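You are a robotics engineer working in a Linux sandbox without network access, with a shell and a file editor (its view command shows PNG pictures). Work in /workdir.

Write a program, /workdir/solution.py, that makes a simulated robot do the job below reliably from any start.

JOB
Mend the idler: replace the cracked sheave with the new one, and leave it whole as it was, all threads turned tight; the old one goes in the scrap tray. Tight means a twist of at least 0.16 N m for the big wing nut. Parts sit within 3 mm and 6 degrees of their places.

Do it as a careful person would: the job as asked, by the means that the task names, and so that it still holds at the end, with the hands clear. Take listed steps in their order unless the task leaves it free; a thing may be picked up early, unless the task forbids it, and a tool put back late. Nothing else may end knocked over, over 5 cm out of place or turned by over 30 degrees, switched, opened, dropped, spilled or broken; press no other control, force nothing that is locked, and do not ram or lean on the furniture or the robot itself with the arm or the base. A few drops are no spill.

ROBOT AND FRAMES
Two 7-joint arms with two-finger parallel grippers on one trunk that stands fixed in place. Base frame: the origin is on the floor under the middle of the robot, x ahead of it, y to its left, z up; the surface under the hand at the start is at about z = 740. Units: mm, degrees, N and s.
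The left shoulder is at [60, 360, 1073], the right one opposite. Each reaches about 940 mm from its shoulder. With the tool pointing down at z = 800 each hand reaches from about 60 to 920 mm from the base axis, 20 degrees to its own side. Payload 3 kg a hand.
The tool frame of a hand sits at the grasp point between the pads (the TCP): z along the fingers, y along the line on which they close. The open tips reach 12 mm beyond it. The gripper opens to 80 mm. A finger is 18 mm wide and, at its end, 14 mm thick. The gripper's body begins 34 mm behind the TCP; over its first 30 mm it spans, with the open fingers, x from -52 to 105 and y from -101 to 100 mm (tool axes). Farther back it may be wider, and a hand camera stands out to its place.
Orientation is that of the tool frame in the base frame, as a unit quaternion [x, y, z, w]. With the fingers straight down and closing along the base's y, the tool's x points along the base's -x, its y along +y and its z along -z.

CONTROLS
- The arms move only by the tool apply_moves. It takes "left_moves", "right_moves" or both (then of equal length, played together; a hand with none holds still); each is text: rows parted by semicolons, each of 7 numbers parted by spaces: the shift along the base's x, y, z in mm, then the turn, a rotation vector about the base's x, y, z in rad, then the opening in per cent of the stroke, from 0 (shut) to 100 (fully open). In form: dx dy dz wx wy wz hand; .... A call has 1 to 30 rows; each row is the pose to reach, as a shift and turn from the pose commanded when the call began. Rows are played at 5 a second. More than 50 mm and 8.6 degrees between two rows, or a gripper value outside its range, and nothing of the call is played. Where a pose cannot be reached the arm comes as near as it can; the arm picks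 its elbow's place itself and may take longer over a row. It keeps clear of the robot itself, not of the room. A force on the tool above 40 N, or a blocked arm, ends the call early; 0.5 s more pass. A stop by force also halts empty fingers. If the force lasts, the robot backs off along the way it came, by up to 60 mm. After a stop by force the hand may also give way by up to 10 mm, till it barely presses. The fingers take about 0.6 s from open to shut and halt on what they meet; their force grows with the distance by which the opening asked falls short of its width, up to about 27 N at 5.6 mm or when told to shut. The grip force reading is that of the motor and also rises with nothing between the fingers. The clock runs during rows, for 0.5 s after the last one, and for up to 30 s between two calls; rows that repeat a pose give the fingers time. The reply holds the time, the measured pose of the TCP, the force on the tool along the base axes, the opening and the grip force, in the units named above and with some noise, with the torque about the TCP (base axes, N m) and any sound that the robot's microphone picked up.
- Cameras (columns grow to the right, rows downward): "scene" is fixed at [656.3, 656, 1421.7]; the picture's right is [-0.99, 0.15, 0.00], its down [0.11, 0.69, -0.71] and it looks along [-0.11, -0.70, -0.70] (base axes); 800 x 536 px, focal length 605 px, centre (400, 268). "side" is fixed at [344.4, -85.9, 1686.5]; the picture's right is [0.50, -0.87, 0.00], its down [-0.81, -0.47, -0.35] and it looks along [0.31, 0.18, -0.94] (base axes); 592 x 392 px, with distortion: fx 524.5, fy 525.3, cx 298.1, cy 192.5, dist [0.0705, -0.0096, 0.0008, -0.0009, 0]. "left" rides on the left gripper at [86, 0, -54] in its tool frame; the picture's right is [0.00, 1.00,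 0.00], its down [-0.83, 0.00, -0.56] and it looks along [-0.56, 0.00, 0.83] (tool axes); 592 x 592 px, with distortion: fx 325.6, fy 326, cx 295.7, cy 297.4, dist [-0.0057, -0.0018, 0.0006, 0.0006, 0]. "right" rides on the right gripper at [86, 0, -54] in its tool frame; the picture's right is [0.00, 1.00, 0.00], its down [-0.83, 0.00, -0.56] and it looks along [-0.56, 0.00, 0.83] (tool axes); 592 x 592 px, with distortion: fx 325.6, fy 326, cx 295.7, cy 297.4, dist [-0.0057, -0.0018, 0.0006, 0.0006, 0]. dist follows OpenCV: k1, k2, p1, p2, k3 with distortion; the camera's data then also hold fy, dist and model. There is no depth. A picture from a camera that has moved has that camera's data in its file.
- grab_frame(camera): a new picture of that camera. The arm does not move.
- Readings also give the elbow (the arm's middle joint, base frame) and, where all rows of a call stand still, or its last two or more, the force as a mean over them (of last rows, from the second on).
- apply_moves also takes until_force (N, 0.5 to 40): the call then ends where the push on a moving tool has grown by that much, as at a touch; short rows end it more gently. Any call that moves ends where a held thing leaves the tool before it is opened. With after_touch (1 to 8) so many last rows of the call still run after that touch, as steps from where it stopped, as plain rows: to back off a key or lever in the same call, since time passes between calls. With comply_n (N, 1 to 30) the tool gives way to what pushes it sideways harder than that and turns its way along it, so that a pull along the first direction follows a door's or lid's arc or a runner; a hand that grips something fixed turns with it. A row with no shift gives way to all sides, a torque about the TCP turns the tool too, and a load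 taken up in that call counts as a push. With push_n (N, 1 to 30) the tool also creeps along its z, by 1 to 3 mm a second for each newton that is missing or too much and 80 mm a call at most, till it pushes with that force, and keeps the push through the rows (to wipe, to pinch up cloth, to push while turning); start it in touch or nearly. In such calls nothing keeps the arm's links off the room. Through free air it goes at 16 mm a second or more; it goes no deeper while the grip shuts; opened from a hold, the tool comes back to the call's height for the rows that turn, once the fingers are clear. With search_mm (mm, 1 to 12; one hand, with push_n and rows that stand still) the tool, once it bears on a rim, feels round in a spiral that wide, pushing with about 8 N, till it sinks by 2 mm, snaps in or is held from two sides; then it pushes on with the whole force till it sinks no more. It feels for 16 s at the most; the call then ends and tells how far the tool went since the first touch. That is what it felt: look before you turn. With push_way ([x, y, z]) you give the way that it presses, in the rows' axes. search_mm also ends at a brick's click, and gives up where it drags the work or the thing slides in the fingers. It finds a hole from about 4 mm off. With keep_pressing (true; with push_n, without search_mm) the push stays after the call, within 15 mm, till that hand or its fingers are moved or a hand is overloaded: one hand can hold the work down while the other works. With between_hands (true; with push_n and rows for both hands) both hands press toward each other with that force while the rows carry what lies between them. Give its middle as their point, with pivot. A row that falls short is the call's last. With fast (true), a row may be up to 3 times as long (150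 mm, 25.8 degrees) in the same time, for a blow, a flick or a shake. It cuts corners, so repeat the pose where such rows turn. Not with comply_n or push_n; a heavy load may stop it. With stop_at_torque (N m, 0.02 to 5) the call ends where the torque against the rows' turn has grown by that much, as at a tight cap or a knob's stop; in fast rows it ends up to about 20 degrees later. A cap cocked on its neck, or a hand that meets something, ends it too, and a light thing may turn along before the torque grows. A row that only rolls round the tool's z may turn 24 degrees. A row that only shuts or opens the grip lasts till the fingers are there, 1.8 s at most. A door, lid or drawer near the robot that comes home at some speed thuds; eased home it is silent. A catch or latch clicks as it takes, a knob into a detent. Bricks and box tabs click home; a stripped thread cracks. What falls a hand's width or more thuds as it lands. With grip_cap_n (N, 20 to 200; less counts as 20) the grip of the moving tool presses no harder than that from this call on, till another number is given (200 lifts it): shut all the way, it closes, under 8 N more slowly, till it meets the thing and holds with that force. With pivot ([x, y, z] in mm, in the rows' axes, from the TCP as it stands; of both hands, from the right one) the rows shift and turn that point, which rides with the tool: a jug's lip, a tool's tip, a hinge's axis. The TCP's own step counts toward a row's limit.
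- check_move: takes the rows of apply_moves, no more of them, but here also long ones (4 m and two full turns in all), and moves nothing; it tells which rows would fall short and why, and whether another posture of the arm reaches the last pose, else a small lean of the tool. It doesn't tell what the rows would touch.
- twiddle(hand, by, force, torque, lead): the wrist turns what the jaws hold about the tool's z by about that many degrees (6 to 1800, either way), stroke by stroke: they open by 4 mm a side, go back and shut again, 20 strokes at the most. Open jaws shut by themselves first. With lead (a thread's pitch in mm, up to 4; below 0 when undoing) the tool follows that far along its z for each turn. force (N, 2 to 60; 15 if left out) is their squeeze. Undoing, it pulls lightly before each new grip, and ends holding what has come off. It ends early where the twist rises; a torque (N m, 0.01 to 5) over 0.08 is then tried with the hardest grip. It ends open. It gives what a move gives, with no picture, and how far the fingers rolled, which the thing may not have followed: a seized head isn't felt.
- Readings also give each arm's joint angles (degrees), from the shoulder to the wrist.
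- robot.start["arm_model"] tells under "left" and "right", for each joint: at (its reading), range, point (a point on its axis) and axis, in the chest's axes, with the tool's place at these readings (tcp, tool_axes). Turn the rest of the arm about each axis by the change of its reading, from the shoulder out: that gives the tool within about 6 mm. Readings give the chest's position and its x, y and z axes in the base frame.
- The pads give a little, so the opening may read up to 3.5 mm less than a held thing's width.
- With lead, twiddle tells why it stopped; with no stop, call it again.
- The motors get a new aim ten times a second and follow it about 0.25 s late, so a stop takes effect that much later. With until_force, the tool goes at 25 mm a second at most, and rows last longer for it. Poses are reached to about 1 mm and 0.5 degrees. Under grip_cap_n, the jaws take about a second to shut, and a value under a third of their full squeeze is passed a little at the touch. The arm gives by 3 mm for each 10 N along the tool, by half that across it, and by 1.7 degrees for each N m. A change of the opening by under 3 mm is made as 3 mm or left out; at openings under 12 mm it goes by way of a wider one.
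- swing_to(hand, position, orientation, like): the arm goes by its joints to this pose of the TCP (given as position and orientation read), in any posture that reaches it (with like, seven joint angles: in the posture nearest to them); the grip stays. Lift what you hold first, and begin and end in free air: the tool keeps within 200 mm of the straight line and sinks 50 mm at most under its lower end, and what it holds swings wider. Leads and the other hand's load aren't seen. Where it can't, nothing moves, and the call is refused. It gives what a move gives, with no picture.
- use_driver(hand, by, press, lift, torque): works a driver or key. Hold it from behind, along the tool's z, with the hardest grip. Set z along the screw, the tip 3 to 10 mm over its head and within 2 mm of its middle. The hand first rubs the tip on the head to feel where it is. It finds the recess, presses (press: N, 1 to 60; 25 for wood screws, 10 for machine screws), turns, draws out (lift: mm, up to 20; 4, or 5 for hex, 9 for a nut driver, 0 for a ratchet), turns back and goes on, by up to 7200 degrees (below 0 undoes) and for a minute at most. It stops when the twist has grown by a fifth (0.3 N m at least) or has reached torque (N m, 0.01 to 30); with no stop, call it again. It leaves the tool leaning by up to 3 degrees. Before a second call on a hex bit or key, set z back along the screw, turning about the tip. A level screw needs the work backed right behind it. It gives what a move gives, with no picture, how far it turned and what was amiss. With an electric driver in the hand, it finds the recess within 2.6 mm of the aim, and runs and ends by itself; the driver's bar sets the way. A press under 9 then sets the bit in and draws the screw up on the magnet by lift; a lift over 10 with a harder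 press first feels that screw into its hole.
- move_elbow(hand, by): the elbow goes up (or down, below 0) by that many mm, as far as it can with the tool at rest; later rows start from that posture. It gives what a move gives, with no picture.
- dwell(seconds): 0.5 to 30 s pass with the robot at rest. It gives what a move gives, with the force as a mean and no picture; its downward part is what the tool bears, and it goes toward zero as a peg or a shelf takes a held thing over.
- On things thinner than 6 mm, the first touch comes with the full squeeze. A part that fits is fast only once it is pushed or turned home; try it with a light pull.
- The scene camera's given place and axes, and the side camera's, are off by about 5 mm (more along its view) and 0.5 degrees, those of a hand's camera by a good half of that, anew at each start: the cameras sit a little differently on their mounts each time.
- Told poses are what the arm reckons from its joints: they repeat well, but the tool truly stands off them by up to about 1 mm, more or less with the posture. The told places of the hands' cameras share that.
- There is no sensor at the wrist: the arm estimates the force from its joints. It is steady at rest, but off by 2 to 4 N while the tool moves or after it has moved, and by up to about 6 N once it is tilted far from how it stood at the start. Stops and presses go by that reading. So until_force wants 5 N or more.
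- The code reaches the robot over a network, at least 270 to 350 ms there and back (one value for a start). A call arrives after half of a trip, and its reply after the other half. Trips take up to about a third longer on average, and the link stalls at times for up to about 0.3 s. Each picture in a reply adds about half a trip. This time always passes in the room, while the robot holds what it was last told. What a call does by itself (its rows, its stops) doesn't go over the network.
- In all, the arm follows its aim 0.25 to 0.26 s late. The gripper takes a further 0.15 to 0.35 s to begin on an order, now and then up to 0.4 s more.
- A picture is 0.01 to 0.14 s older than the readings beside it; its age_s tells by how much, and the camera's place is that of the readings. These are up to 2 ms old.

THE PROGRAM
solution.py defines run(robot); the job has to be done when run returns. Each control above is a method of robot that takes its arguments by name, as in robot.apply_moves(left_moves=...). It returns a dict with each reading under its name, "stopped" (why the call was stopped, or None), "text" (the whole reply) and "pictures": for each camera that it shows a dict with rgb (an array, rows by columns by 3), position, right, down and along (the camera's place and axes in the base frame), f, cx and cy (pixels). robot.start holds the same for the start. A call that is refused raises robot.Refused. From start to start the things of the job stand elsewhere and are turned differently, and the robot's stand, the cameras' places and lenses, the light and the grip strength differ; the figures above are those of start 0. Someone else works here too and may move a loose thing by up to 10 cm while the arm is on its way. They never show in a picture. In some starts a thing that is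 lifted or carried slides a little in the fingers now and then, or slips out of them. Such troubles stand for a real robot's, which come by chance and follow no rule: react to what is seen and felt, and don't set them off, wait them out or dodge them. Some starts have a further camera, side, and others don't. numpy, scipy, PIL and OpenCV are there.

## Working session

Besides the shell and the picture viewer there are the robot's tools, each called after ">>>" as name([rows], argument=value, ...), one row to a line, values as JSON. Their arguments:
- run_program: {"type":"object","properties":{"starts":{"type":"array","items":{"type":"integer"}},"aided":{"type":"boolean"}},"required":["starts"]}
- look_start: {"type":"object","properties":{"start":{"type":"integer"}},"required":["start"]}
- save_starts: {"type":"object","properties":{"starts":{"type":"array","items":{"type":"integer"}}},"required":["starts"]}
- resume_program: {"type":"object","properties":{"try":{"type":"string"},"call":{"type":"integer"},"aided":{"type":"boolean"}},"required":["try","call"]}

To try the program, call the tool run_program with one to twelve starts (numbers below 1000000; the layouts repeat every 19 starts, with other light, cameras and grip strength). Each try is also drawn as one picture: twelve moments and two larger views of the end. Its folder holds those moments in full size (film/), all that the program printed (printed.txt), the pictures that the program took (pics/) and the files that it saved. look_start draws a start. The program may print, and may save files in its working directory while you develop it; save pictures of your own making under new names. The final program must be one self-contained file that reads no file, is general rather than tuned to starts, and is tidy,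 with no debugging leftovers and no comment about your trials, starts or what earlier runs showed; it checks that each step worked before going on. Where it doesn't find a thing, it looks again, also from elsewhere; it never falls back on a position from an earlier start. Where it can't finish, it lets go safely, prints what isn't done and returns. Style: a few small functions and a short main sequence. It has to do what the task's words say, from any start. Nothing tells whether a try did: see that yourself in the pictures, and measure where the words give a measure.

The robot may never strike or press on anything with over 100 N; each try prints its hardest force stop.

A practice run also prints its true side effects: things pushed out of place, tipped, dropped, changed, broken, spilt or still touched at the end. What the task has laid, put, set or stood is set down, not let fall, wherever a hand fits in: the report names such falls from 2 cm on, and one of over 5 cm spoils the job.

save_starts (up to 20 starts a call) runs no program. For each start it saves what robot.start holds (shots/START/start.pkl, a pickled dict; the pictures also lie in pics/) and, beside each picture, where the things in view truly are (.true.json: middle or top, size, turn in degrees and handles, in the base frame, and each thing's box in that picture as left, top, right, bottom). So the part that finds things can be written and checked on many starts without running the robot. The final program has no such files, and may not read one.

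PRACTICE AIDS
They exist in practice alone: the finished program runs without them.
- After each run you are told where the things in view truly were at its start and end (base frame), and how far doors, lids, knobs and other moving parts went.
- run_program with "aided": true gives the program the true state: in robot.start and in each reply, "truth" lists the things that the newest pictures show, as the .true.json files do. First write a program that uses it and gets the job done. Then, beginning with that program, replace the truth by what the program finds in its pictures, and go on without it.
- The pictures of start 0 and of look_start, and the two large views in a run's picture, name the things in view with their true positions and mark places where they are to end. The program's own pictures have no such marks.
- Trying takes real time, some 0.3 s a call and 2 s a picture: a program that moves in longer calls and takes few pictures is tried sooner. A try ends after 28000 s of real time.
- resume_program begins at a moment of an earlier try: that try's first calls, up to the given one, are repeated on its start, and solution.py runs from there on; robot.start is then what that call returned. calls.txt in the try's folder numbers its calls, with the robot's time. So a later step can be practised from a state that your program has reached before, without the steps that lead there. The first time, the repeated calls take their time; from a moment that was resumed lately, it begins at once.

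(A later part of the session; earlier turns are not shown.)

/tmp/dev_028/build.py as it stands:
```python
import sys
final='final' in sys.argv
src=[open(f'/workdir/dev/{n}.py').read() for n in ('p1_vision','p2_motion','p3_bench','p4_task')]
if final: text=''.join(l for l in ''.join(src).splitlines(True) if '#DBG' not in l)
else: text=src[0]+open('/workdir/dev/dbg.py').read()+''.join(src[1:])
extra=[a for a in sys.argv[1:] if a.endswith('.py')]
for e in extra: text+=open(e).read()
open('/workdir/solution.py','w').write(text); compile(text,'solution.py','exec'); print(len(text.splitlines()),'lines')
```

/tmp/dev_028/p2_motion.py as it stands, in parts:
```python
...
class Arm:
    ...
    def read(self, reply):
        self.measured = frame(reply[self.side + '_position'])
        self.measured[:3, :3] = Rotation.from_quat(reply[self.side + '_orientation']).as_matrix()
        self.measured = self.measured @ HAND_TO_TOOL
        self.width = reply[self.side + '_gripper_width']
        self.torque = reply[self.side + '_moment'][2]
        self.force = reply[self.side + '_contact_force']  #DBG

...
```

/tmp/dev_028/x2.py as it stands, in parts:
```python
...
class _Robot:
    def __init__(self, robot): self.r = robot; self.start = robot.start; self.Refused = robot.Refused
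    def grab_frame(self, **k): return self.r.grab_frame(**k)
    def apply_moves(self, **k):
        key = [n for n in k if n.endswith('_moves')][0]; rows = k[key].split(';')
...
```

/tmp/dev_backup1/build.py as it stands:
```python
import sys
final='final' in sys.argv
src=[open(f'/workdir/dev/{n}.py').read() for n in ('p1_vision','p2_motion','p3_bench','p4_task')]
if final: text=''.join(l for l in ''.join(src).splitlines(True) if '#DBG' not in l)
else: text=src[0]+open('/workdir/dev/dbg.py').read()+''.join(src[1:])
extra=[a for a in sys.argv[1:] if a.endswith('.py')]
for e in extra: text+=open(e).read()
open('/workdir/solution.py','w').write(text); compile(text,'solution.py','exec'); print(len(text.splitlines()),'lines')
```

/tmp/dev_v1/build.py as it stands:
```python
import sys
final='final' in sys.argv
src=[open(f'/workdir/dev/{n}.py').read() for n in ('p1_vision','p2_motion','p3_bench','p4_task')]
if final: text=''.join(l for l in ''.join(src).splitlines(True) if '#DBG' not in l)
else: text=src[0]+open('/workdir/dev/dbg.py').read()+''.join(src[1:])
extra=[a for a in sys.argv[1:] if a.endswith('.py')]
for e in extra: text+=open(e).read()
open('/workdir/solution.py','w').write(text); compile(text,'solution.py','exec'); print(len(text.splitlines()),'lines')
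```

>>> run_program(starts=[0,1,4,5,7,10,12,13,16,18], aided=true)

```text
start 0: the program crashed; ended at 192 s after 80 calls; force stops 0; side effects: idler nut is still touched; picture: runs/035_start0/film.png
truly, at the start (base frame, mm): idler foot middle [635.0, -3.0, 778.0], turned -30.0 degrees; sheave middle [719.0, -180.0, 759.0], turned 37.0 degrees; idler spacer middle [616.0, 8.0, 787.0], turned -30.0 degrees; yellow cable guard middle [637.0, -5.0, 796.0], turned -30.0 degrees; big wing nut middle [616.0, 8.0, 811.0], turned -30.0 degrees; cracked sheave middle [616.0, 8.0, 773.0], turned -30.0 degrees; scrap tray top [650.0, 255.0, 744.0], turned -90.0 degrees; sheave board middle [708.0, -218.0, 748.0], turned -69.0 degrees; scrap tray middle [650.0, 255.0, 755.0], turned -90.0 degrees; idler leaflet middle [865.0, 36.0, 885.0], turned -88.0 degrees
truly, at the end (base frame, mm): idler foot middle [634.0, -4.0, 778.0], turned -29.0 degrees; sheave middle [719.0, -180.0, 759.0], turned 37.0 degrees; yellow cable guard middle [637.0, -5.0, 796.0], turned -29.0 degrees; big wing nut middle [615.0, 7.0, 859.0], turned 81.0 degrees; cracked sheave middle [615.0, 7.0, 773.0], turned -29.0 degrees; scrap tray top [650.0, 255.0, 744.0], turned -90.0 degrees; idler leaflet middle [865.0, 36.0, 885.0], turned -88.0 degrees; sheave board middle [708.0, -218.0, 748.0], turned -69.0 degrees; scrap tray middle [650.0, 255.0, 755.0], turned -90.0 degrees; duster middle [724.0, 629.0, 760.0], its own corners [[654.0, 543.0, 741.0], [752.0, 586.0, 741.0], [819.0, 748.0, 758.0], [701.0, 562.0, 798.0]], 27% lying open
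Traceback (most recent call last):
  File "solution.py", line 1215, in run
    _run0(_Robot(robot))
    ~~~~~^^^^^^^^^^^^^^^
  File "solution.py", line 1181, in run
    achieve(bench, *steps[0])
    ~~~~~~~^^^^^^^^^^^^^^^^^^
  File "solution.py", line 1154, in achieve
    if step(bench, *arguments):
       ~~~~^^^^^^^^^^^^^^^^^^^
  File "solution.py", line 1012, in unscrew
    park(bench, arm)
    ~~~~^^^^^^^^^^^^
  File "solution.py", line 919, in park
    set_down(bench, arm, bench.free_spot(part, arms, 75, bench.middle(FOOT)), yaws)
    ~~~~~~~~^^^^^^^^^^^^^^^^^^^^^^^^^^^^^^^^^^^^^^^^^^^^^^^^^^^^^^^^^^^^^^^^^^^^^^^
  File "solution.py", line 906, in set_down
    goal, _ = easiest(bench, arm, part, hands, opening, yaws[0])
              ~~~~~~~^^^^^^^^^^^^^^^^^^^^^^^^^^^^^^^^^^^^^^^^^^^
  File "solution.py", line 817, in easiest
    hand = next(filter(arm.reaches, hands[:8]), None)
  File "solution.py", line 452, in reaches
    return 'fall short' not in self.robot.check_move(**self.moves(rows))['text']
                               ^^^^^^^^^^^^^^^^^^^^^
AttributeError: '_Robot' object has no attribute 'check_move'

start 1: the program crashed; ended at 199 s after 81 calls; force stops 0; side effects: idler nut is still touched; picture: runs/035_start1/film.png
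truly, at the start (base frame, mm): idler foot middle [735.0, 60.0, 778.0], turned -25.0 degrees; sheave middle [741.0, -119.0, 759.0], turned -25.0 degrees; idler spacer middle [715.0, 69.0, 787.0], turned -25.0 degrees; yellow cable guard middle [738.0, 58.0, 796.0], turned -25.0 degrees; big wing nut middle [715.0, 69.0, 811.0], turned -25.0 degrees; cracked sheave middle [715.0, 69.0, 773.0], turned -25.0 degrees; scrap tray top [700.0, 305.0, 744.0], turned -90.0 degrees; scrap tray middle [700.0, 305.0, 755.0], turned -90.0 degrees; sheave board middle [777.0, -108.0, 748.0], turned -93.0 degrees; idler leaflet middle [926.0, 211.0, 885.0], turned -89.0 degrees
truly, at the end (base frame, mm): idler foot middle [735.0, 60.0, 778.0], turned -25.0 degrees; sheave middle [741.0, -119.0, 759.0], turned -25.0 degrees; yellow cable guard middle [738.0, 58.0, 796.0], turned -25.0 degrees; big wing nut middle [715.0, 69.0, 858.0], turned 36.0 degrees; cracked sheave middle [715.0, 69.0, 773.0], turned -25.0 degrees; scrap tray top [700.0, 305.0, 744.0], turned -90.0 degrees; sheave board middle [777.0, -108.0, 748.0], turned -93.0 degrees; idler leaflet middle [926.0, 211.0, 885.0], turned -89.0 degrees; scrap tray middle [700.0, 305.0, 755.0], turned -90.0 degrees
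Traceback (most recent call last):
  File "solution.py", line 1215, in run
    _run0(_Robot(robot))
    ~~~~~^^^^^^^^^^^^^^^
  File "solution.py", line 1181, in run
    achieve(bench, *steps[0])
    ~~~~~~~^^^^^^^^^^^^^^^^^^
  File "solution.py", line 1154, in achieve
    if step(bench, *arguments):
       ~~~~^^^^^^^^^^^^^^^^^^^
  File "solution.py", line 1012, in unscrew
    park(bench, arm)
    ~~~~^^^^^^^^^^^^
  File "solution.py", line 919, in park
    set_down(bench, arm, bench.free_spot(part, arms, 75, bench.middle(FOOT)), yaws)
    ~~~~~~~~^^^^^^^^^^^^^^^^^^^^^^^^^^^^^^^^^^^^^^^^^^^^^^^^^^^^^^^^^^^^^^^^^^^^^^^
  File "solution.py", line 906, in set_down
    goal, _ = easiest(bench, arm, part, hands, opening, yaws[0])
              ~~~~~~~^^^^^^^^^^^^^^^^^^^^^^^^^^^^^^^^^^^^^^^^^^^
  File "solution.py", line 817, in easiest
    hand = next(filter(arm.reaches, hands[:8]), None)
  File "solution.py", line 452, in reaches
    return 'fall short' not in self.robot.check_move(**self.moves(rows))['text']
                               ^^^^^^^^^^^^^^^^^^^^^
AttributeError: '_Robot' object has no attribute 'check_move'

start 4: the program crashed; ended at 198 s after 80 calls; force stops 0; side effects: idler nut is still touched; picture: runs/035_start4/film.png
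truly, at the start (base frame, mm): idler foot middle [662.0, -127.0, 778.0], turned -100.0 degrees; sheave middle [734.0, -337.0, 758.0], turned 137.0 degrees; idler spacer middle [666.0, -105.0, 787.0], turned -100.0 degrees; yellow cable guard middle [662.0, -130.0, 796.0], turned -100.0 degrees; big wing nut middle [666.0, -105.0, 811.0], turned -100.0 degrees; cracked sheave middle [666.0, -105.0, 773.0], turned -100.0 degrees; scrap tray top [700.0, 155.0, 744.0], turned -90.0 degrees; scrap tray middle [700.0, 155.0, 755.0], turned -90.0 degrees; sheave board middle [679.0, -298.0, 748.0], turned -70.0 degrees
truly, at the end (base frame, mm): idler foot middle [662.0, -127.0, 778.0], turned -100.0 degrees; sheave middle [734.0, -337.0, 758.0], turned 137.0 degrees; yellow cable guard middle [662.0, -129.0, 796.0], turned -100.0 degrees; big wing nut middle [666.0, -104.0, 858.0], turned -84.0 degrees; cracked sheave middle [666.0, -105.0, 773.0], turned -100.0 degrees; scrap tray top [700.0, 155.0, 744.0], turned -90.0 degrees; sheave board middle [679.0, -298.0, 748.0], turned -70.0 degrees; idler leaflet middle [918.0, -125.0, 885.0], turned -90.0 degrees; scrap tray middle [700.0, 155.0, 755.0], turned -90.0 degrees; duster middle [774.0, 529.0, 760.0], its own corners [[704.0, 443.0, 741.0], [802.0, 486.0, 741.0], [869.0, 648.0, 758.0], [751.0, 462.0, 798.0]], 27% lying open
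Traceback (most recent call last):
  File "solution.py", line 1215, in run
    _run0(_Robot(robot))
    ~~~~~^^^^^^^^^^^^^^^
  File "solution.py", line 1181, in run
    achieve(bench, *steps[0])
    ~~~~~~~^^^^^^^^^^^^^^^^^^
  File "solution.py", line 1154, in achieve
    if step(bench, *arguments):
       ~~~~^^^^^^^^^^^^^^^^^^^
  File "solution.py", line 1012, in unscrew
    park(bench, arm)
    ~~~~^^^^^^^^^^^^
  File "solution.py", line 919, in park
    set_down(bench, arm, bench.free_spot(part, arms, 75, bench.middle(FOOT)), yaws)
    ~~~~~~~~^^^^^^^^^^^^^^^^^^^^^^^^^^^^^^^^^^^^^^^^^^^^^^^^^^^^^^^^^^^^^^^^^^^^^^^
  File "solution.py", line 906, in set_down
    goal, _ = easiest(bench, arm, part, hands, opening, yaws[0])
              ~~~~~~~^^^^^^^^^^^^^^^^^^^^^^^^^^^^^^^^^^^^^^^^^^^
  File "solution.py", line 817, in easiest
    hand = next(filter(arm.reaches, hands[:8]), None)
  File "solution.py", line 452, in reaches
    return 'fall short' not in self.robot.check_move(**self.moves(rows))['text']
                               ^^^^^^^^^^^^^^^^^^^^^
AttributeError: '_Robot' object has no attribute 'check_move'

start 5: the program crashed; ended at 192 s after 78 calls; force stops 0; side effects: idler nut is still touched; picture: runs/035_start5/film.png
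truly, at the start (base frame, mm): idler foot middle [714.0, -15.0, 778.0], turned -116.0 degrees; sheave middle [679.0, -205.0, 759.0], turned 81.0 degrees; idler spacer middle [723.0, 5.0, 787.0], turned -116.0 degrees; yellow cable guard middle [712.0, -18.0, 796.0], turned -116.0 degrees; big wing nut middle [723.0, 5.0, 811.0], turned -116.0 degrees; cracked sheave middle [723.0, 5.0, 773.0], turned -116.0 degrees; scrap tray top [650.0, 255.0, 744.0], turned -90.0 degrees; scrap tray middle [650.0, 255.0, 755.0], turned -90.0 degrees; sheave board middle [709.0, -189.0, 748.0], turned -69.0 degrees; idler leaflet middle [874.0, 29.0, 885.0], turned -91.0 degrees
truly, at the end (base frame, mm): idler foot middle [713.0, -15.0, 778.0], turned -116.0 degrees; sheave middle [679.0, -205.0, 759.0], turned 81.0 degrees; yellow cable guard middle [712.0, -18.0, 796.0], turned -115.0 degrees; big wing nut middle [724.0, 5.0, 858.0], turned -104.0 degrees; cracked sheave middle [723.0, 5.0, 773.0], turned -116.0 degrees; scrap tray top [650.0, 255.0, 744.0], turned -90.0 degrees; idler leaflet middle [874.0, 29.0, 885.0], turned -91.0 degrees; sheave board middle [709.0, -189.0, 748.0], turned -69.0 degrees; scrap tray middle [650.0, 255.0, 755.0], turned -90.0 degrees; duster middle [724.0, 629.0, 760.0], its own corners [[654.0, 543.0, 741.0], [752.0, 586.0, 741.0], [819.0, 748.0, 758.0], [701.0, 562.0, 798.0]], 27% lying open
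Traceback (most recent call last):
  File "solution.py", line 1215, in run
    _run0(_Robot(robot))
    ~~~~~^^^^^^^^^^^^^^^
  File "solution.py", line 1181, in run
    achieve(bench, *steps[0])
    ~~~~~~~^^^^^^^^^^^^^^^^^^
  File "solution.py", line 1154, in achieve
    if step(bench, *arguments):
       ~~~~^^^^^^^^^^^^^^^^^^^
  File "solution.py", line 1012, in unscrew
    park(bench, arm)
    ~~~~^^^^^^^^^^^^
  File "solution.py", line 919, in park
    set_down(bench, arm, bench.free_spot(part, arms, 75, bench.middle(FOOT)), yaws)
    ~~~~~~~~^^^^^^^^^^^^^^^^^^^^^^^^^^^^^^^^^^^^^^^^^^^^^^^^^^^^^^^^^^^^^^^^^^^^^^^
  File "solution.py", line 906, in set_down
    goal, _ = easiest(bench, arm, part, hands, opening, yaws[0])
              ~~~~~~~^^^^^^^^^^^^^^^^^^^^^^^^^^^^^^^^^^^^^^^^^^^
  File "solution.py", line 817, in easiest
    hand = next(filter(arm.reaches, hands[:8]), None)
  File "solution.py", line 452, in reaches
    return 'fall short' not in self.robot.check_move(**self.moves(rows))['text']
                               ^^^^^^^^^^^^^^^^^^^^^
AttributeError: '_Robot' object has no attribute 'check_move'

start 7: the program crashed; ended at 205 s after 82 calls; force stops 0; side effects: idler nut is still touched; picture: runs/035_start7/film.png
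truly, at the start (base frame, mm): idler foot middle [582.0, -34.0, 778.0], turned -102.0 degrees; sheave middle [670.0, -166.0, 759.0], turned 23.0 degrees; idler spacer middle [586.0, -13.0, 787.0], turned -102.0 degrees; yellow cable guard middle [581.0, -37.0, 796.0], turned -102.0 degrees; big wing nut middle [586.0, -13.0, 811.0], turned -102.0 degrees; cracked sheave middle [586.0, -13.0, 773.0], turned -102.0 degrees; scrap tray top [598.0, 231.0, 744.0], turned -92.0 degrees; scrap tray middle [598.0, 231.0, 755.0], turned -92.0 degrees; sheave board middle [702.0, -190.0, 748.0], turned -80.0 degrees; duster middle [724.0, 579.0, 760.0], its own corners [[654.0, 493.0, 741.0], [752.0, 536.0, 741.0], [819.0, 698.0, 758.0], [701.0, 512.0, 798.0]], 27% lying open; idler leaflet middle [871.0, 14.0, 885.0], turned -90.0 degrees
truly, at the end (base frame, mm): idler foot middle [582.0, -34.0, 778.0], turned -102.0 degrees; sheave middle [670.0, -166.0, 759.0], turned 23.0 degrees; yellow cable guard middle [582.0, -37.0, 796.0], turned -102.0 degrees; big wing nut middle [587.0, -12.0, 859.0], turned 75.0 degrees; cracked sheave middle [586.0, -13.0, 773.0], turned -102.0 degrees; scrap tray top [598.0, 231.0, 744.0], turned -92.0 degrees; sheave board middle [702.0, -190.0, 748.0], turned -80.0 degrees; scrap tray middle [598.0, 231.0, 755.0], turned -92.0 degrees; idler leaflet middle [871.0, 14.0, 885.0], turned -90.0 degrees; duster middle [724.0, 579.0, 760.0], its own corners [[654.0, 493.0, 741.0], [752.0, 536.0, 741.0], [819.0, 698.0, 758.0], [701.0, 512.0, 798.0]], 27% lying open
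Traceback (most recent call last):
  File "solution.py", line 1215, in run
    _run0(_Robot(robot))
    ~~~~~^^^^^^^^^^^^^^^
  File "solution.py", line 1181, in run
    achieve(bench, *steps[0])
    ~~~~~~~^^^^^^^^^^^^^^^^^^
  File "solution.py", line 1154, in achieve
    if step(bench, *arguments):
       ~~~~^^^^^^^^^^^^^^^^^^^
  File "solution.py", line 1012, in unscrew
    park(bench, arm)
    ~~~~^^^^^^^^^^^^
  File "solution.py", line 919, in park
    set_down(bench, arm, bench.free_spot(part, arms, 75, bench.middle(FOOT)), yaws)
    ~~~~~~~~^^^^^^^^^^^^^^^^^^^^^^^^^^^^^^^^^^^^^^^^^^^^^^^^^^^^^^^^^^^^^^^^^^^^^^^
  File "solution.py", line 906, in set_down
    goal, _ = easiest(bench, arm, part, hands, opening, yaws[0])
              ~~~~~~~^^^^^^^^^^^^^^^^^^^^^^^^^^^^^^^^^^^^^^^^^^^
  File "solution.py", line 817, in easiest
    hand = next(filter(arm.reaches, hands[:8]), None)
  File "solution.py", line 452, in reaches
    return 'fall short' not in self.robot.check_move(**self.moves(rows))['text']
                               ^^^^^^^^^^^^^^^^^^^^^
AttributeError: '_Robot' object has no attribute 'check_move'

start 10: the program crashed; ended at 197 s after 81 calls; force stops 0; side effects: idler nut is still touched; picture: runs/035_start10/film.png
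truly, at the start (base frame, mm): idler foot middle [749.0, 75.0, 778.0], turned -127.0 degrees; sheave middle [691.0, -136.0, 759.0], turned -124.0 degrees; idler spacer middle [762.0, 93.0, 787.0], turned -127.0 degrees; yellow cable guard middle [747.0, 73.0, 796.0], turned -127.0 degrees; big wing nut middle [762.0, 93.0, 811.0], turned -127.0 degrees; cracked sheave middle [762.0, 93.0, 773.0], turned -127.0 degrees; scrap tray top [700.0, 305.0, 744.0], turned -90.0 degrees; sheave board middle [680.0, -178.0, 748.0], turned -53.0 degrees; scrap tray middle [700.0, 305.0, 755.0], turned -90.0 degrees; idler leaflet middle [916.0, 71.0, 885.0], turned -89.0 degrees
truly, at the end (base frame, mm): idler foot middle [749.0, 75.0, 778.0], turned -127.0 degrees; sheave middle [691.0, -136.0, 759.0], turned -124.0 degrees; yellow cable guard middle [747.0, 72.0, 796.0], turned -127.0 degrees; big wing nut middle [762.0, 92.0, 858.0], turned 36.0 degrees; cracked sheave middle [762.0, 92.0, 773.0], turned -127.0 degrees; scrap tray top [700.0, 305.0, 744.0], turned -90.0 degrees; idler leaflet middle [916.0, 71.0, 885.0], turned -89.0 degrees; scrap tray middle [700.0, 305.0, 755.0], turned -90.0 degrees; sheave board middle [680.0, -178.0, 748.0], turned -53.0 degrees
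Traceback (most recent call last):
  File "solution.py", line 1215, in run
    _run0(_Robot(robot))
    ~~~~~^^^^^^^^^^^^^^^
  File "solution.py", line 1181, in run
    achieve(bench, *steps[0])
    ~~~~~~~^^^^^^^^^^^^^^^^^^
  File "solution.py", line 1154, in achieve
    if step(bench, *arguments):
       ~~~~^^^^^^^^^^^^^^^^^^^
  File "solution.py", line 1012, in unscrew
    park(bench, arm)
    ~~~~^^^^^^^^^^^^
  File "solution.py", line 919, in park
    set_down(bench, arm, bench.free_spot(part, arms, 75, bench.middle(FOOT)), yaws)
    ~~~~~~~~^^^^^^^^^^^^^^^^^^^^^^^^^^^^^^^^^^^^^^^^^^^^^^^^^^^^^^^^^^^^^^^^^^^^^^^
  File "solution.py", line 906, in set_down
    goal, _ = easiest(bench, arm, part, hands, opening, yaws[0])
              ~~~~~~~^^^^^^^^^^^^^^^^^^^^^^^^^^^^^^^^^^^^^^^^^^^
  File "solution.py", line 817, in easiest
    hand = next(filter(arm.reaches, hands[:8]), None)
  File "solution.py", line 452, in reaches
    return 'fall short' not in self.robot.check_move(**self.moves(rows))['text']
                               ^^^^^^^^^^^^^^^^^^^^^
AttributeError: '_Robot' object has no attribute 'check_move'

start 12: the program crashed; ended at 195 s after 79 calls; force stops 0; side effects: idler nut is still touched; picture: runs/035_start12/film.png
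truly, at the start (base frame, mm): idler foot middle [740.0, 93.0, 778.0], turned -139.0 degrees; sheave middle [746.0, -114.0, 759.0], turned -13.0 degrees; idler spacer middle [757.0, 108.0, 787.0], turned -139.0 degrees; yellow cable guard middle [738.0, 91.0, 796.0], turned -139.0 degrees; big wing nut middle [757.0, 108.0, 811.0], turned -139.0 degrees; cracked sheave middle [757.0, 108.0, 773.0], turned -139.0 degrees; scrap tray top [642.0, 388.0, 744.0], turned -93.0 degrees; sheave board middle [690.0, -96.0, 748.0], turned -66.0 degrees; scrap tray middle [642.0, 388.0, 755.0], turned -93.0 degrees; idler leaflet middle [915.0, 169.0, 885.0], turned -88.0 degrees
truly, at the end (base frame, mm): idler foot middle [740.0, 93.0, 778.0], turned -139.0 degrees; sheave middle [746.0, -114.0, 759.0], turned -13.0 degrees; yellow cable guard middle [738.0, 91.0, 796.0], turned -139.0 degrees; big wing nut middle [757.0, 107.0, 859.0], turned -126.0 degrees; cracked sheave middle [756.0, 108.0, 773.0], turned -139.0 degrees; scrap tray top [642.0, 388.0, 744.0], turned -93.0 degrees; idler leaflet middle [915.0, 169.0, 885.0], turned -88.0 degrees; sheave board middle [690.0, -96.0, 748.0], turned -66.0 degrees; scrap tray middle [642.0, 388.0, 755.0], turned -93.0 degrees
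Traceback (most recent call last):
  File "solution.py", line 1215, in run
    _run0(_Robot(robot))
    ~~~~~^^^^^^^^^^^^^^^
  File "solution.py", line 1181, in run
    achieve(bench, *steps[0])
    ~~~~~~~^^^^^^^^^^^^^^^^^^
  File "solution.py", line 1154, in achieve
    if step(bench, *arguments):
       ~~~~^^^^^^^^^^^^^^^^^^^
  File "solution.py", line 1012, in unscrew
    park(bench, arm)
    ~~~~^^^^^^^^^^^^
  File "solution.py", line 919, in park
    set_down(bench, arm, bench.free_spot(part, arms, 75, bench.middle(FOOT)), yaws)
    ~~~~~~~~^^^^^^^^^^^^^^^^^^^^^^^^^^^^^^^^^^^^^^^^^^^^^^^^^^^^^^^^^^^^^^^^^^^^^^^
  File "solution.py", line 906, in set_down
    goal, _ = easiest(bench, arm, part, hands, opening, yaws[0])
              ~~~~~~~^^^^^^^^^^^^^^^^^^^^^^^^^^^^^^^^^^^^^^^^^^^
  File "solution.py", line 817, in easiest
    hand = next(filter(arm.reaches, hands[:8]), None)
  File "solution.py", line 452, in reaches
    return 'fall short' not in self.robot.check_move(**self.moves(rows))['text']
                               ^^^^^^^^^^^^^^^^^^^^^
AttributeError: '_Robot' object has no attribute 'check_move'

start 13: the program crashed; ended at 198 s after 80 calls; force stops 0; side effects: none; picture: runs/035_start13/film.png
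truly, at the start (base frame, mm): idler foot middle [704.0, -6.0, 778.0], turned -117.0 degrees; sheave middle [667.0, -231.0, 759.0], turned -51.0 degrees; idler spacer middle [714.0, 13.0, 787.0], turned -117.0 degrees; yellow cable guard middle [702.0, -9.0, 796.0], turned -117.0 degrees; big wing nut middle [714.0, 13.0, 811.0], turned -117.0 degrees; cracked sheave middle [714.0, 13.0, 773.0], turned -117.0 degrees; scrap tray top [650.0, 255.0, 744.0], turned -90.0 degrees; scrap tray middle [650.0, 255.0, 755.0], turned -90.0 degrees; sheave board middle [709.0, -209.0, 748.0], turned -128.0 degrees; idler leaflet middle [865.0, 98.0, 885.0], turned -89.0 degrees
truly, at the end (base frame, mm): idler foot middle [704.0, -6.0, 778.0], turned -117.0 degrees; sheave middle [667.0, -231.0, 759.0], turned -51.0 degrees; yellow cable guard middle [702.0, -9.0, 796.0], turned -117.0 degrees; big wing nut middle [714.0, 13.0, 819.0], turned -85.0 degrees; cracked sheave middle [714.0, 13.0, 773.0], turned -117.0 degrees; scrap tray top [650.0, 255.0, 744.0], turned -90.0 degrees; idler leaflet middle [865.0, 98.0, 885.0], turned -89.0 degrees; sheave board middle [709.0, -209.0, 748.0], turned -128.0 degrees; scrap tray middle [650.0, 255.0, 755.0], turned -90.0 degrees; duster middle [724.0, 629.0, 760.0], its own corners [[654.0, 543.0, 741.0], [752.0, 586.0, 741.0], [819.0, 748.0, 758.0], [701.0, 562.0, 798.0]], 27% lying open
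Traceback (most recent call last):
  File "solution.py", line 1215, in run
    _run0(_Robot(robot))
    ~~~~~^^^^^^^^^^^^^^^
  File "solution.py", line 1181, in run
    achieve(bench, *steps[0])
    ~~~~~~~^^^^^^^^^^^^^^^^^^
  File "solution.py", line 1154, in achieve
    if step(bench, *arguments):
       ~~~~^^^^^^^^^^^^^^^^^^^
  File "solution.py", line 1012, in unscrew
    park(bench, arm)
    ~~~~^^^^^^^^^^^^
  File "solution.py", line 919, in park
    set_down(bench, arm, bench.free_spot(part, arms, 75, bench.middle(FOOT)), yaws)
    ~~~~~~~~^^^^^^^^^^^^^^^^^^^^^^^^^^^^^^^^^^^^^^^^^^^^^^^^^^^^^^^^^^^^^^^^^^^^^^^
  File "solution.py", line 906, in set_down
    goal, _ = easiest(bench, arm, part, hands, opening, yaws[0])
              ~~~~~~~^^^^^^^^^^^^^^^^^^^^^^^^^^^^^^^^^^^^^^^^^^^
  File "solution.py", line 817, in easiest
    hand = next(filter(arm.reaches, hands[:8]), None)
  File "solution.py", line 452, in reaches
    return 'fall short' not in self.robot.check_move(**self.moves(rows))['text']
                               ^^^^^^^^^^^^^^^^^^^^^
AttributeError: '_Robot' object has no attribute 'check_move'

start 16: the program crashed; ended at 200 s after 82 calls; force stops 0; side effects: idler nut is still touched; picture: runs/035_start16/film.png
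truly, at the start (base frame, mm): idler foot middle [604.0, -12.0, 778.0], turned -70.0 degrees; sheave middle [780.0, -194.0, 749.0], turned 39.0 degrees; idler spacer middle [596.0, 9.0, 787.0], turned -70.0 degrees; yellow cable guard middle [605.0, -14.0, 796.0], turned -70.0 degrees; big wing nut middle [596.0, 9.0, 811.0], turned -70.0 degrees; cracked sheave middle [596.0, 9.0, 773.0], turned -70.0 degrees; scrap tray top [700.0, 255.0, 744.0], turned -90.0 degrees; sheave board middle [673.0, -185.0, 748.0], turned -68.0 degrees; scrap tray middle [700.0, 255.0, 755.0], turned -90.0 degrees
truly, at the end (base frame, mm): idler foot middle [603.0, -12.0, 778.0], turned -69.0 degrees; sheave middle [780.0, -194.0, 749.0], turned 39.0 degrees; yellow cable guard middle [604.0, -14.0, 796.0], turned -70.0 degrees; big wing nut middle [596.0, 8.0, 859.0], turned 78.0 degrees; cracked sheave middle [596.0, 9.0, 773.0], turned -69.0 degrees; scrap tray top [700.0, 255.0, 744.0], turned -90.0 degrees; sheave board middle [673.0, -185.0, 748.0], turned -68.0 degrees; scrap tray middle [700.0, 255.0, 755.0], turned -90.0 degrees; idler leaflet middle [925.0, 81.0, 885.0], turned -89.0 degrees
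Traceback (most recent call last):
  File "solution.py", line 1215, in run
    _run0(_Robot(robot))
    ~~~~~^^^^^^^^^^^^^^^
  File "solution.py", line 1181, in run
    achieve(bench, *steps[0])
    ~~~~~~~^^^^^^^^^^^^^^^^^^
  File "solution.py", line 1154, in achieve
    if step(bench, *arguments):
       ~~~~^^^^^^^^^^^^^^^^^^^
  File "solution.py", line 1012, in unscrew
    park(bench, arm)
    ~~~~^^^^^^^^^^^^
  File "solution.py", line 919, in park
    set_down(bench, arm, bench.free_spot(part, arms, 75, bench.middle(FOOT)), yaws)
    ~~~~~~~~^^^^^^^^^^^^^^^^^^^^^^^^^^^^^^^^^^^^^^^^^^^^^^^^^^^^^^^^^^^^^^^^^^^^^^^
  File "solution.py", line 906, in set_down
    goal, _ = easiest(bench, arm, part, hands, opening, yaws[0])
              ~~~~~~~^^^^^^^^^^^^^^^^^^^^^^^^^^^^^^^^^^^^^^^^^^^
  File "solution.py", line 817, in easiest
    hand = next(filter(arm.reaches, hands[:8]), None)
  File "solution.py", line 452, in reaches
    return 'fall short' not in self.robot.check_move(**self.moves(rows))['text']
                               ^^^^^^^^^^^^^^^^^^^^^
AttributeError: '_Robot' object has no attribute 'check_move'

start 18: the program crashed; ended at 205 s after 82 calls; force stops 0; side effects: idler nut is still touched; picture: runs/035_start18/film.png
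truly, at the start (base frame, mm): idler foot middle [731.0, -68.0, 778.0], turned -93.0 degrees; sheave middle [690.0, -248.0, 757.0], turned 131.0 degrees; idler spacer middle [732.0, -46.0, 787.0], turned -93.0 degrees; yellow cable guard middle [731.0, -71.0, 796.0], turned -93.0 degrees; big wing nut middle [732.0, -46.0, 811.0], turned -93.0 degrees; cracked sheave middle [732.0, -46.0, 773.0], turned -93.0 degrees; scrap tray top [700.0, 155.0, 744.0], turned -90.0 degrees; scrap tray middle [700.0, 155.0, 755.0], turned -90.0 degrees; sheave board middle [716.0, -315.0, 748.0], turned -104.0 degrees; idler leaflet middle [918.0, -53.0, 885.0], turned -93.0 degrees; duster middle [774.0, 529.0, 760.0], its own corners [[704.0, 443.0, 741.0], [802.0, 486.0, 741.0], [869.0, 648.0, 758.0], [751.0, 462.0, 798.0]], 27% lying open
truly, at the end (base frame, mm): idler foot middle [731.0, -68.0, 778.0], turned -93.0 degrees; sheave middle [690.0, -248.0, 757.0], turned 131.0 degrees; yellow cable guard middle [731.0, -71.0, 796.0], turned -93.0 degrees; big wing nut middle [732.0, -46.0, 857.0], turned 76.0 degrees; cracked sheave middle [732.0, -46.0, 773.0], turned -93.0 degrees; scrap tray top [700.0, 155.0, 744.0], turned -90.0 degrees; idler leaflet middle [918.0, -53.0, 885.0], turned -93.0 degrees; scrap tray middle [700.0, 155.0, 755.0], turned -90.0 degrees; sheave board middle [716.0, -315.0, 748.0], turned -104.0 degrees; duster middle [774.0, 529.0, 760.0], its own corners [[704.0, 443.0, 741.0], [802.0, 486.0, 741.0], [869.0, 648.0, 758.0], [751.0, 462.0, 798.0]], 27% lying open
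Traceback (most recent call last):
  File "solution.py", line 1215, in run
    _run0(_Robot(robot))
    ~~~~~^^^^^^^^^^^^^^^
  File "solution.py", line 1181, in run
    achieve(bench, *steps[0])
    ~~~~~~~^^^^^^^^^^^^^^^^^^
  File "solution.py", line 1154, in achieve
    if step(bench, *arguments):
       ~~~~^^^^^^^^^^^^^^^^^^^
  File "solution.py", line 1012, in unscrew
    park(bench, arm)
    ~~~~^^^^^^^^^^^^
  File "solution.py", line 919, in park
    set_down(bench, arm, bench.free_spot(part, arms, 75, bench.middle(FOOT)), yaws)
    ~~~~~~~~^^^^^^^^^^^^^^^^^^^^^^^^^^^^^^^^^^^^^^^^^^^^^^^^^^^^^^^^^^^^^^^^^^^^^^^
  File "solution.py", line 906, in set_down
    goal, _ = easiest(bench, arm, part, hands, opening, yaws[0])
              ~~~~~~~^^^^^^^^^^^^^^^^^^^^^^^^^^^^^^^^^^^^^^^^^^^
  File "solution.py", line 817, in easiest
    hand = next(filter(arm.reaches, hands[:8]), None)
  File "solution.py", line 452, in reaches
    return 'fall short' not in self.robot.check_move(**self.moves(rows))['text']
                               ^^^^^^^^^^^^^^^^^^^^^
AttributeError: '_Robot' object has no attribute 'check_move'
```

```bash
cd /workdir; python3 - <<'EOF'
s=open('dev/x2.py').read()
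s=s.replace("    def grab_frame(self, **k): return self.r.grab_frame(**k)\n","    def __getattr__(self, name): return getattr(self.r, name)\n")
open('dev/x2.py','w').write(s)
EOF
python3 dev/build.py dev/x2.py
```

```text
1215 lines
```

>>> run_program(starts=[0,12], aided=true)

```text
start 0: the program ran to its end; ended at 858 s after 381 calls; force stops 0; side effects: none; picture: runs/036_start0/film.png
truly, at the start (base frame, mm): idler foot middle [635.0, -3.0, 778.0], turned -30.0 degrees; sheave middle [719.0, -180.0, 759.0], turned 37.0 degrees; idler spacer middle [616.0, 8.0, 787.0], turned -30.0 degrees; yellow cable guard middle [637.0, -5.0, 796.0], turned -30.0 degrees; big wing nut middle [616.0, 8.0, 811.0], turned -30.0 degrees; cracked sheave middle [616.0, 8.0, 773.0], turned -30.0 degrees; scrap tray top [650.0, 255.0, 744.0], turned -90.0 degrees; sheave board middle [708.0, -218.0, 748.0], turned -69.0 degrees; scrap tray middle [650.0, 255.0, 755.0], turned -90.0 degrees; idler leaflet middle [865.0, 36.0, 885.0], turned -88.0 degrees
truly, at the end (base frame, mm): idler foot middle [635.0, -3.0, 778.0], turned -30.0 degrees; sheave middle [616.0, 8.0, 773.0], turned 36.0 degrees; yellow cable guard middle [637.0, -4.0, 796.0], turned -30.0 degrees; big wing nut middle [615.0, 8.0, 811.0], turned 44.0 degrees; cracked sheave middle [649.0, 254.0, 753.0], turned -30.0 degrees; scrap tray top [650.0, 255.0, 744.0], turned -90.0 degrees; scrap tray middle [650.0, 255.0, 755.0], turned -90.0 degrees; sheave board middle [708.0, -218.0, 748.0], turned -69.0 degrees
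fit the cable guard: the cable guard slipped; trying again
fit the cable guard: the cable guard slipped; trying again
fit the cable guard: the cable guard slipped; trying again
fit the cable guard: the cable guard slipped; trying again
The wing nut bears a twist of 0.54 N m.
The idler is mended.

start 12: the program ran to its end; ended at 916 s after 435 calls; force stops 0; side effects: none; picture: runs/036_start12/film.png
truly, at the start (base frame, mm): idler foot middle [740.0, 93.0, 778.0], turned -139.0 degrees; sheave middle [746.0, -114.0, 759.0], turned -13.0 degrees; idler spacer middle [757.0, 108.0, 787.0], turned -139.0 degrees; yellow cable guard middle [738.0, 91.0, 796.0], turned -139.0 degrees; big wing nut middle [757.0, 108.0, 811.0], turned -139.0 degrees; cracked sheave middle [757.0, 108.0, 773.0], turned -139.0 degrees; scrap tray top [642.0, 388.0, 744.0], turned -93.0 degrees; sheave board middle [690.0, -96.0, 748.0], turned -66.0 degrees; scrap tray middle [642.0, 388.0, 755.0], turned -93.0 degrees; idler leaflet middle [915.0, 169.0, 885.0], turned -88.0 degrees
truly, at the end (base frame, mm): idler foot middle [736.0, 94.0, 778.0], turned -139.0 degrees; sheave middle [753.0, 108.0, 773.0], turned -13.0 degrees; yellow cable guard middle [733.0, 92.0, 796.0], turned -140.0 degrees; big wing nut middle [753.0, 109.0, 811.0], turned -135.0 degrees; cracked sheave middle [640.0, 389.0, 753.0], turned -142.0 degrees; scrap tray top [642.0, 388.0, 744.0], turned -93.0 degrees; scrap tray middle [642.0, 388.0, 755.0], turned -93.0 degrees
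take off the cable guard: the cable guard slipped; trying again
take off the spacer: the spacer slipped; trying again
fit the spacer: the spacer slipped; trying again
fit the spacer: the spacer slipped; trying again
fit the cable guard: the cable guard slipped; trying again
fit the cable guard: the cable guard had to be drawn clear first; trying again
The wing nut bears a twist of 0.68 N m.
The idler is mended.
```

```bash
cd /workdir; grep -v '^  go\|^  pic\|^calib\|^align\|^corr\|^easiest\|^in hand' runs/036_start12/log.txt | cut -c1-140 | awk '/^== fit the cable/{f=1} f' | head -60; grep '^idler' runs/036_start12/log.txt | cut -c1-50 | tr '\n' ' '
```

```text
== fit the cable guard
find cable guard 0.94 [604.1 133.1 740.2 y-138.9 t0.1,1.1] err [0.32 0.7  0.53] tyaw -139.0 ttilt 180 
grip cable guard [585.3 116.6 753.0 y41.1 t0.0,0.0] True
pick cable guard 0.94 [603.8 132.7 740.0 y-138.7 t0.0,0.0] err [0.   0.21 0.  ] tyaw -139.0 ttilt 180
idler 0.68 [756.3 108.4 740.0 y-138.7 t0.0,0.0] err [-0.18 -0.14  0.  ] tyaw -139.0 ttilt 0
DROP at row 0
SETBACK the cable guard slipped
== fit the cable guard
find idler 0.69 [756.2 108.0 739.9 y-138.9 t0.0,0.0] err [-0.33 -0.44 -0.1 ] tyaw -139.0 ttilt 0 
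idler 0.69 [756.2 108.0 740.0 y-138.9 t0.0,0.0] err [-0.36 -0.45  0.  ] tyaw -139.0 ttilt 0
on stud cable guard 0.13 [-0.1 -0.1 51.7 y-0.5 t-0.2,-0.0]
find cable guard 0.92 [793.3 195.7 740.2 y-169.7 t-0.0,-0.5] err [-0.27  0.18  0.18] tyaw -170.0 ttilt 180 
grip cable guard [768.7 191.2 753.0 y10.3 t0.0,0.0] False
drag cable guard [768.7 191.2 759.7 y-49.7 t0.0,-0.0] shift [10.42 59.09  0.  ]
SETBACK the cable guard had to be drawn clear first
== fit the cable guard
find cable guard 0.93 [805.4 254.3 740.3 y-169.6 t-0.6,0.6] err [ 0.81 -0.18  0.05] tyaw -170.0 ttilt 180 
grip cable guard [780.8 249.8 753.0 y10.4 t0.0,0.0] True
pick cable guard 0.95 [805.2 254.6 740.0 y-169.6 t0.0,0.0] err [0.58 0.12 0.  ] tyaw -170.0 ttilt 180
idler 0.70 [756.1 108.1 740.0 y-138.8 t0.0,0.0] err [-0.47 -0.36  0.  ] tyaw -139.0 ttilt 0
== fit the cable guard
find idler 0.57 [753.2 108.3 739.6 y-139.2 t0.0,0.0] err [ 0.52 -0.01 -0.37] tyaw -139.0 ttilt 0 
idler 0.56 [753.1 108.3 740.0 y-139.3 t0.0,0.0] err [ 0.39 -0.07  0.  ] tyaw -139.0 ttilt 0
on stud cable guard 0.83 [0.3 -0.5 51.9 y-0.3 t-0.6,-0.3]
== fit the wing nut
find wing nut 0.53 [689.7 240.8 738.9 y164.7 t3.1,-1.2] err [ 1.33  0.6  -1.15] tyaw 165.0 ttilt 0 
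grip wing nut [689.7 240.8 754.5 y9.7 t0.0,0.0] True
pick wing nut 0.48 [689.4 240.7 740.0 y164.7 t0.0,0.0] err [0.39 0.75 0.  ] tyaw 165.0 ttilt 0
idler 0.68 [753.0 108.5 740.0 y-139.2 t0.0,0.0] err [0.32 0.12 0.  ] tyaw -139.0 ttilt 0
== fit the wing nut
find idler 0.55 [752.9 108.7 739.3 y-139.3 t0.0,0.0] err [ 0.24  0.4  -0.68] tyaw -139.0 ttilt 0 
idler 0.54 [752.7 108.8 740.0 y-139.5 t0.0,0.0] err [0.03 0.46 0.  ] tyaw -139.0 ttilt 0
on stud wing nut 0.56 [-0.4 0.1 66.3 y10.9 t-0.1,0.2]
== tighten the wing nut
find idler 0.56 [753.0 108.6 739.6 y-139.2 t0.0,0.0] err [ 0.29  0.21 -0.44] tyaw -139.0 ttilt 0 
idler 0.55 [752.9 108.6 740.0 y-139.4 t0.0,0.0] err [0.17 0.33 0.  ] tyaw -139.0 ttilt 0
on stud wing nut 0.60 [-0.3 0.0 66.6 y11.0 t0.3,0.0]
idler 0.54 [752.6 108.4 740.0 y-139.6 t0.0,0.0] err [-0.15  0.12  0.  ] tyaw -139.0 ttilt 0
TWIST 0.57 -0.11
find idler 0.58 [752.8 108.6 739.8 y-139.6 t0.0,0.0] err [ 0.06  0.32 -0.23] tyaw -139.0 ttilt 0 
idler 0.58 [752.8 108.6 740.0 y-139.7 t0.0,0.0] err [-0.02  0.34  0.  ] tyaw -139.0 ttilt 0
on stud wing nut 0.48 [-0.2 -0.1 60.1 y5.1 t0.5,-0.2]
== check the scrap tray
find scrap tray 0.84 [640.8 388.8 738.7 y87.3 t0.0,0.0] err [-1.2   0.82 -1.34] tyaw -93.0 ttilt 0 
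find cracked sheave 0.86 [639.9 389.1 744.1 y-0.0 t-0.7,0.7] err [-0.22  0.25  0.06] tyaw -142.0 ttilt 0 
== stand back
idler 0.59 [756.7 107.8 740.0 y-139.1 t0.0,0.0] er idler 0.53 [756.4 107.6 740.0 y-139.1 t0.0,0.0] er idler 0.67 [756.0 108.0 740.0 y-138.8 t0.0,0.0] er idler 0.71 [756.2 108.4 740.0 y-138.8 t0.0,0.0] er idler 0.69 [756.7 108.5 740.0 y-138.6 t0.0,0.0] er idler 0.75 [755.9 108.8 740.0 y-138.7 t0.0,0.0] er idler 0.67 [756.1 108.3 740.0 y-138.8 t0.0,0.0] er idler 0.73 [756.5 108.5 740.0 y-138.7 t0.0,0.0] er idler 0.76 [756.3 108.7 740.0 y-139.0 t0.0,0.0] er idler 0.71 [756.2 108.3 740.0 y-138.8 t0.0,0.0] er idler 0.68 [756.3 108.4 740.0 y-138.7 t0.0,0.0] er idler 0.69 [756.2 108.0 740.0 y-138.9 t0.0,0.0] er idler 0.70 [756.1 108.1 740.0 y-138.8 t0.0,0.0] er idler 0.56 [753.1 108.3 740.0 y-139.3 t0.0,0.0] er idler 0.68 [753.0 108.5 740.0 y-139.2 t0.0,0.0] er idler 0.54 [752.7 108.8 740.0 y-139.5 t0.0,0.0] er idler 0.55 [752.9 108.6 740.0 y-139.4 t0.0,0.0] er idler 0.54 [752.6 108.4 740.0 y-139.6 t0.0,0.0] er idler 0.58 [752.8 108.6 740.0 y-139.7 t0.0,0.0] er 
```

View /workdir/runs/036_start12/film.png

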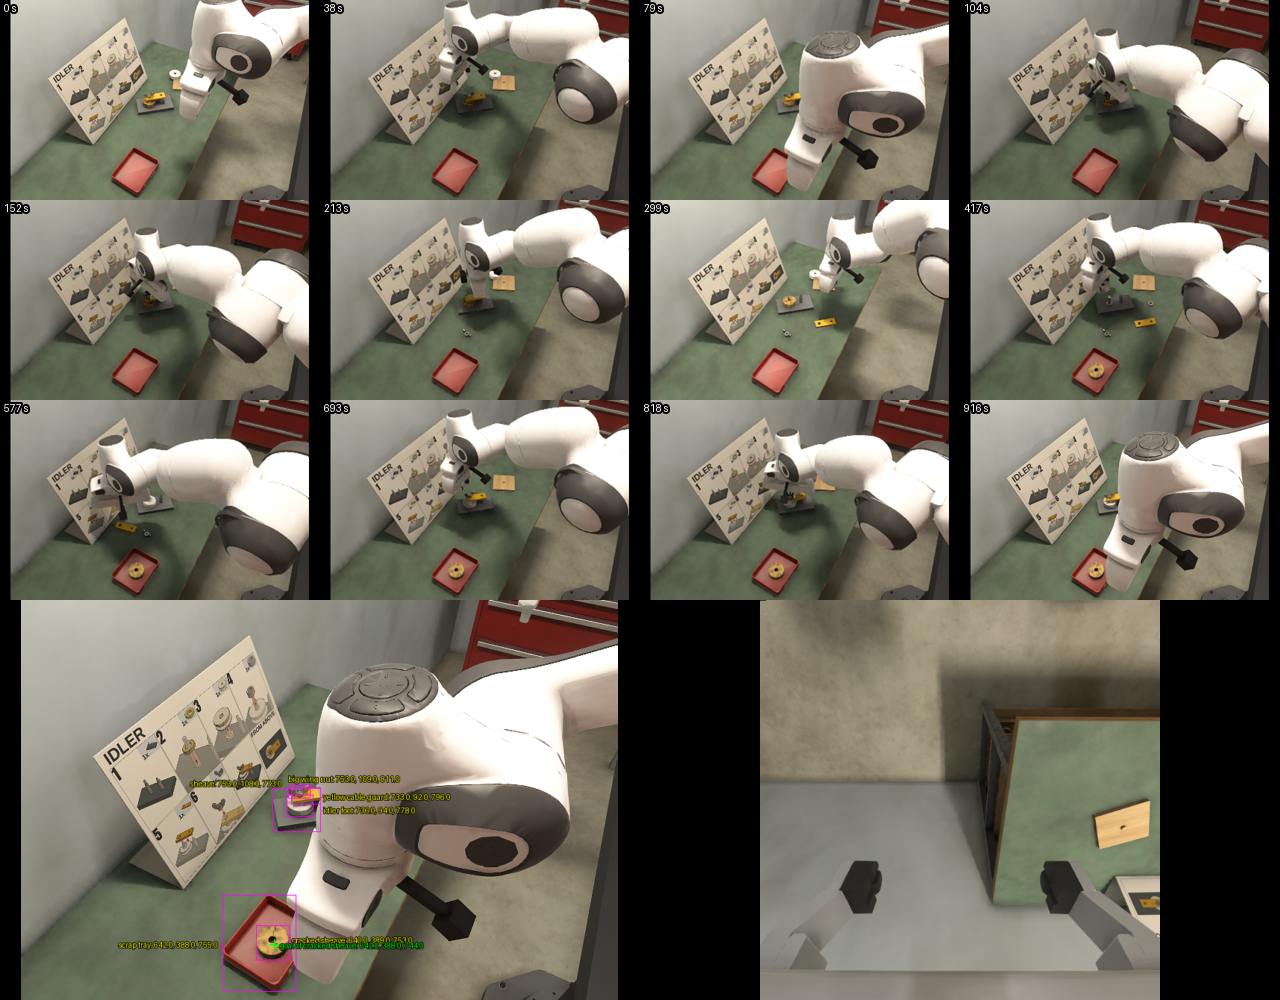

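```bash
cd /workdir; awk '/^pick cable guard 0.95/{f=1} f' runs/036_start12/log.txt | grep -v '^  pic' | head -16 | cut -c1-260
```

```text
pick cable guard 0.95 [632.9 184.9 740.0 y-115.8 t0.0,0.0] err [0.03 0.43 0.  ] tyaw -116.0 ttilt 180
  go l t241 [622.0 162.4 777.0 y64.4 t0.0,-0.0] -> [622.0 162.7 777.4 y64.6 t-0.1,0.2] w 48.0 E [ 303  298 1281] F [0.5, 1.2, 1.0] Mz 0.0  
  go l t244 [622.0 162.4 753.0 y64.4 t0.0,-0.0] -> [622.6 162.4 754.0 y64.6 t-0.1,0.2] w 48.0 E [ 314  294 1266] F [0.1, 0.4, 1.3] Mz 0.07 {'until_force': 8} 
  go l t246 [622.0 162.4 753.0 y64.4 t0.0,-0.0] -> [622.5 162.6 753.8 y64.6 t-0.1,0.2] w 29.2 E [ 314  293 1266] F [0.0, 0.5, 1.4] Mz 0.06  
  go l t248 [622.0 162.4 862.0 y64.4 t0.0,-0.0] -> [621.6 162.6 862.3 y64.6 t-0.0,0.3] w 29.2 E [ 261  307 1324] F [1.8, -0.4, -2.7] Mz -0.21  
easiest [586.0 116.0 753.0 y41.2 t-0.0,-0.0] intrusion -5.0
set down cable guard [586.0 116.0 753.0 y41.2 t-0.0,-0.0]
  go l t250 [586.0 116.0 778.0 y41.2 t-0.0,-0.0] -> [586.0 115.9 779.1 y41.5 t-0.1,0.2] w 29.2 E [ 295  288 1288] F [-0.4, -0.5, -1.6] Mz -0.08  
  go l t253 [586.0 116.0 750.0 y41.2 t-0.0,-0.0] -> [585.6 116.5 753.7 y41.5 t-0.1,0.2] w 29.2 E [ 306  284 1273] F [1.5, -0.1, 1.4] Mz 0.02 {'until_force': 6} stopped in row 10 (left hand): the force on the tool changed by as much as was asked; the commanded 
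  go l t256 [585.6 116.5 862.0 y41.5 t-0.1,0.2] -> [586.0 116.6 861.9 y41.5 t-0.1,0.2] w 47.2 E [ 252  301 1330] F [-0.4, -0.9, -1.3] Mz -0.28  
== take off the spacer
  go l t258 [764.4 53.5 890.0 y0.0 t0.0,0.0] -> [764.9 52.5 890.0 y-0.2 t0.3,0.2] w 47.2 E [ 349  268 1194] F [-0.7, 0.6, -0.4] Mz 0.17  
  go l t260 [764.4 133.5 890.0 y0.0 t0.0,0.0] -> [765.2 133.3 890.0 y0.2 t0.0,-0.1] w 47.2 E [ 341  307 1229] F [0.3, 0.7, 0.3] Mz 0.06  
find idler 0.72 [756.4 108.4 739.5 y-138.8 t0.0,0.0] err [-0.19 -0.07 -0.47] tyaw -139.0 ttilt 0 
idler 0.71 [756.2 108.4 740.0 y-138.8 t0.0,0.0] err [-0.33 -0.1   0.  ] tyaw -139.0 ttilt 0
on stud spacer 0.55 [-0.1 0.1 41.5 y-0.0 t1.0,-0.2]
```

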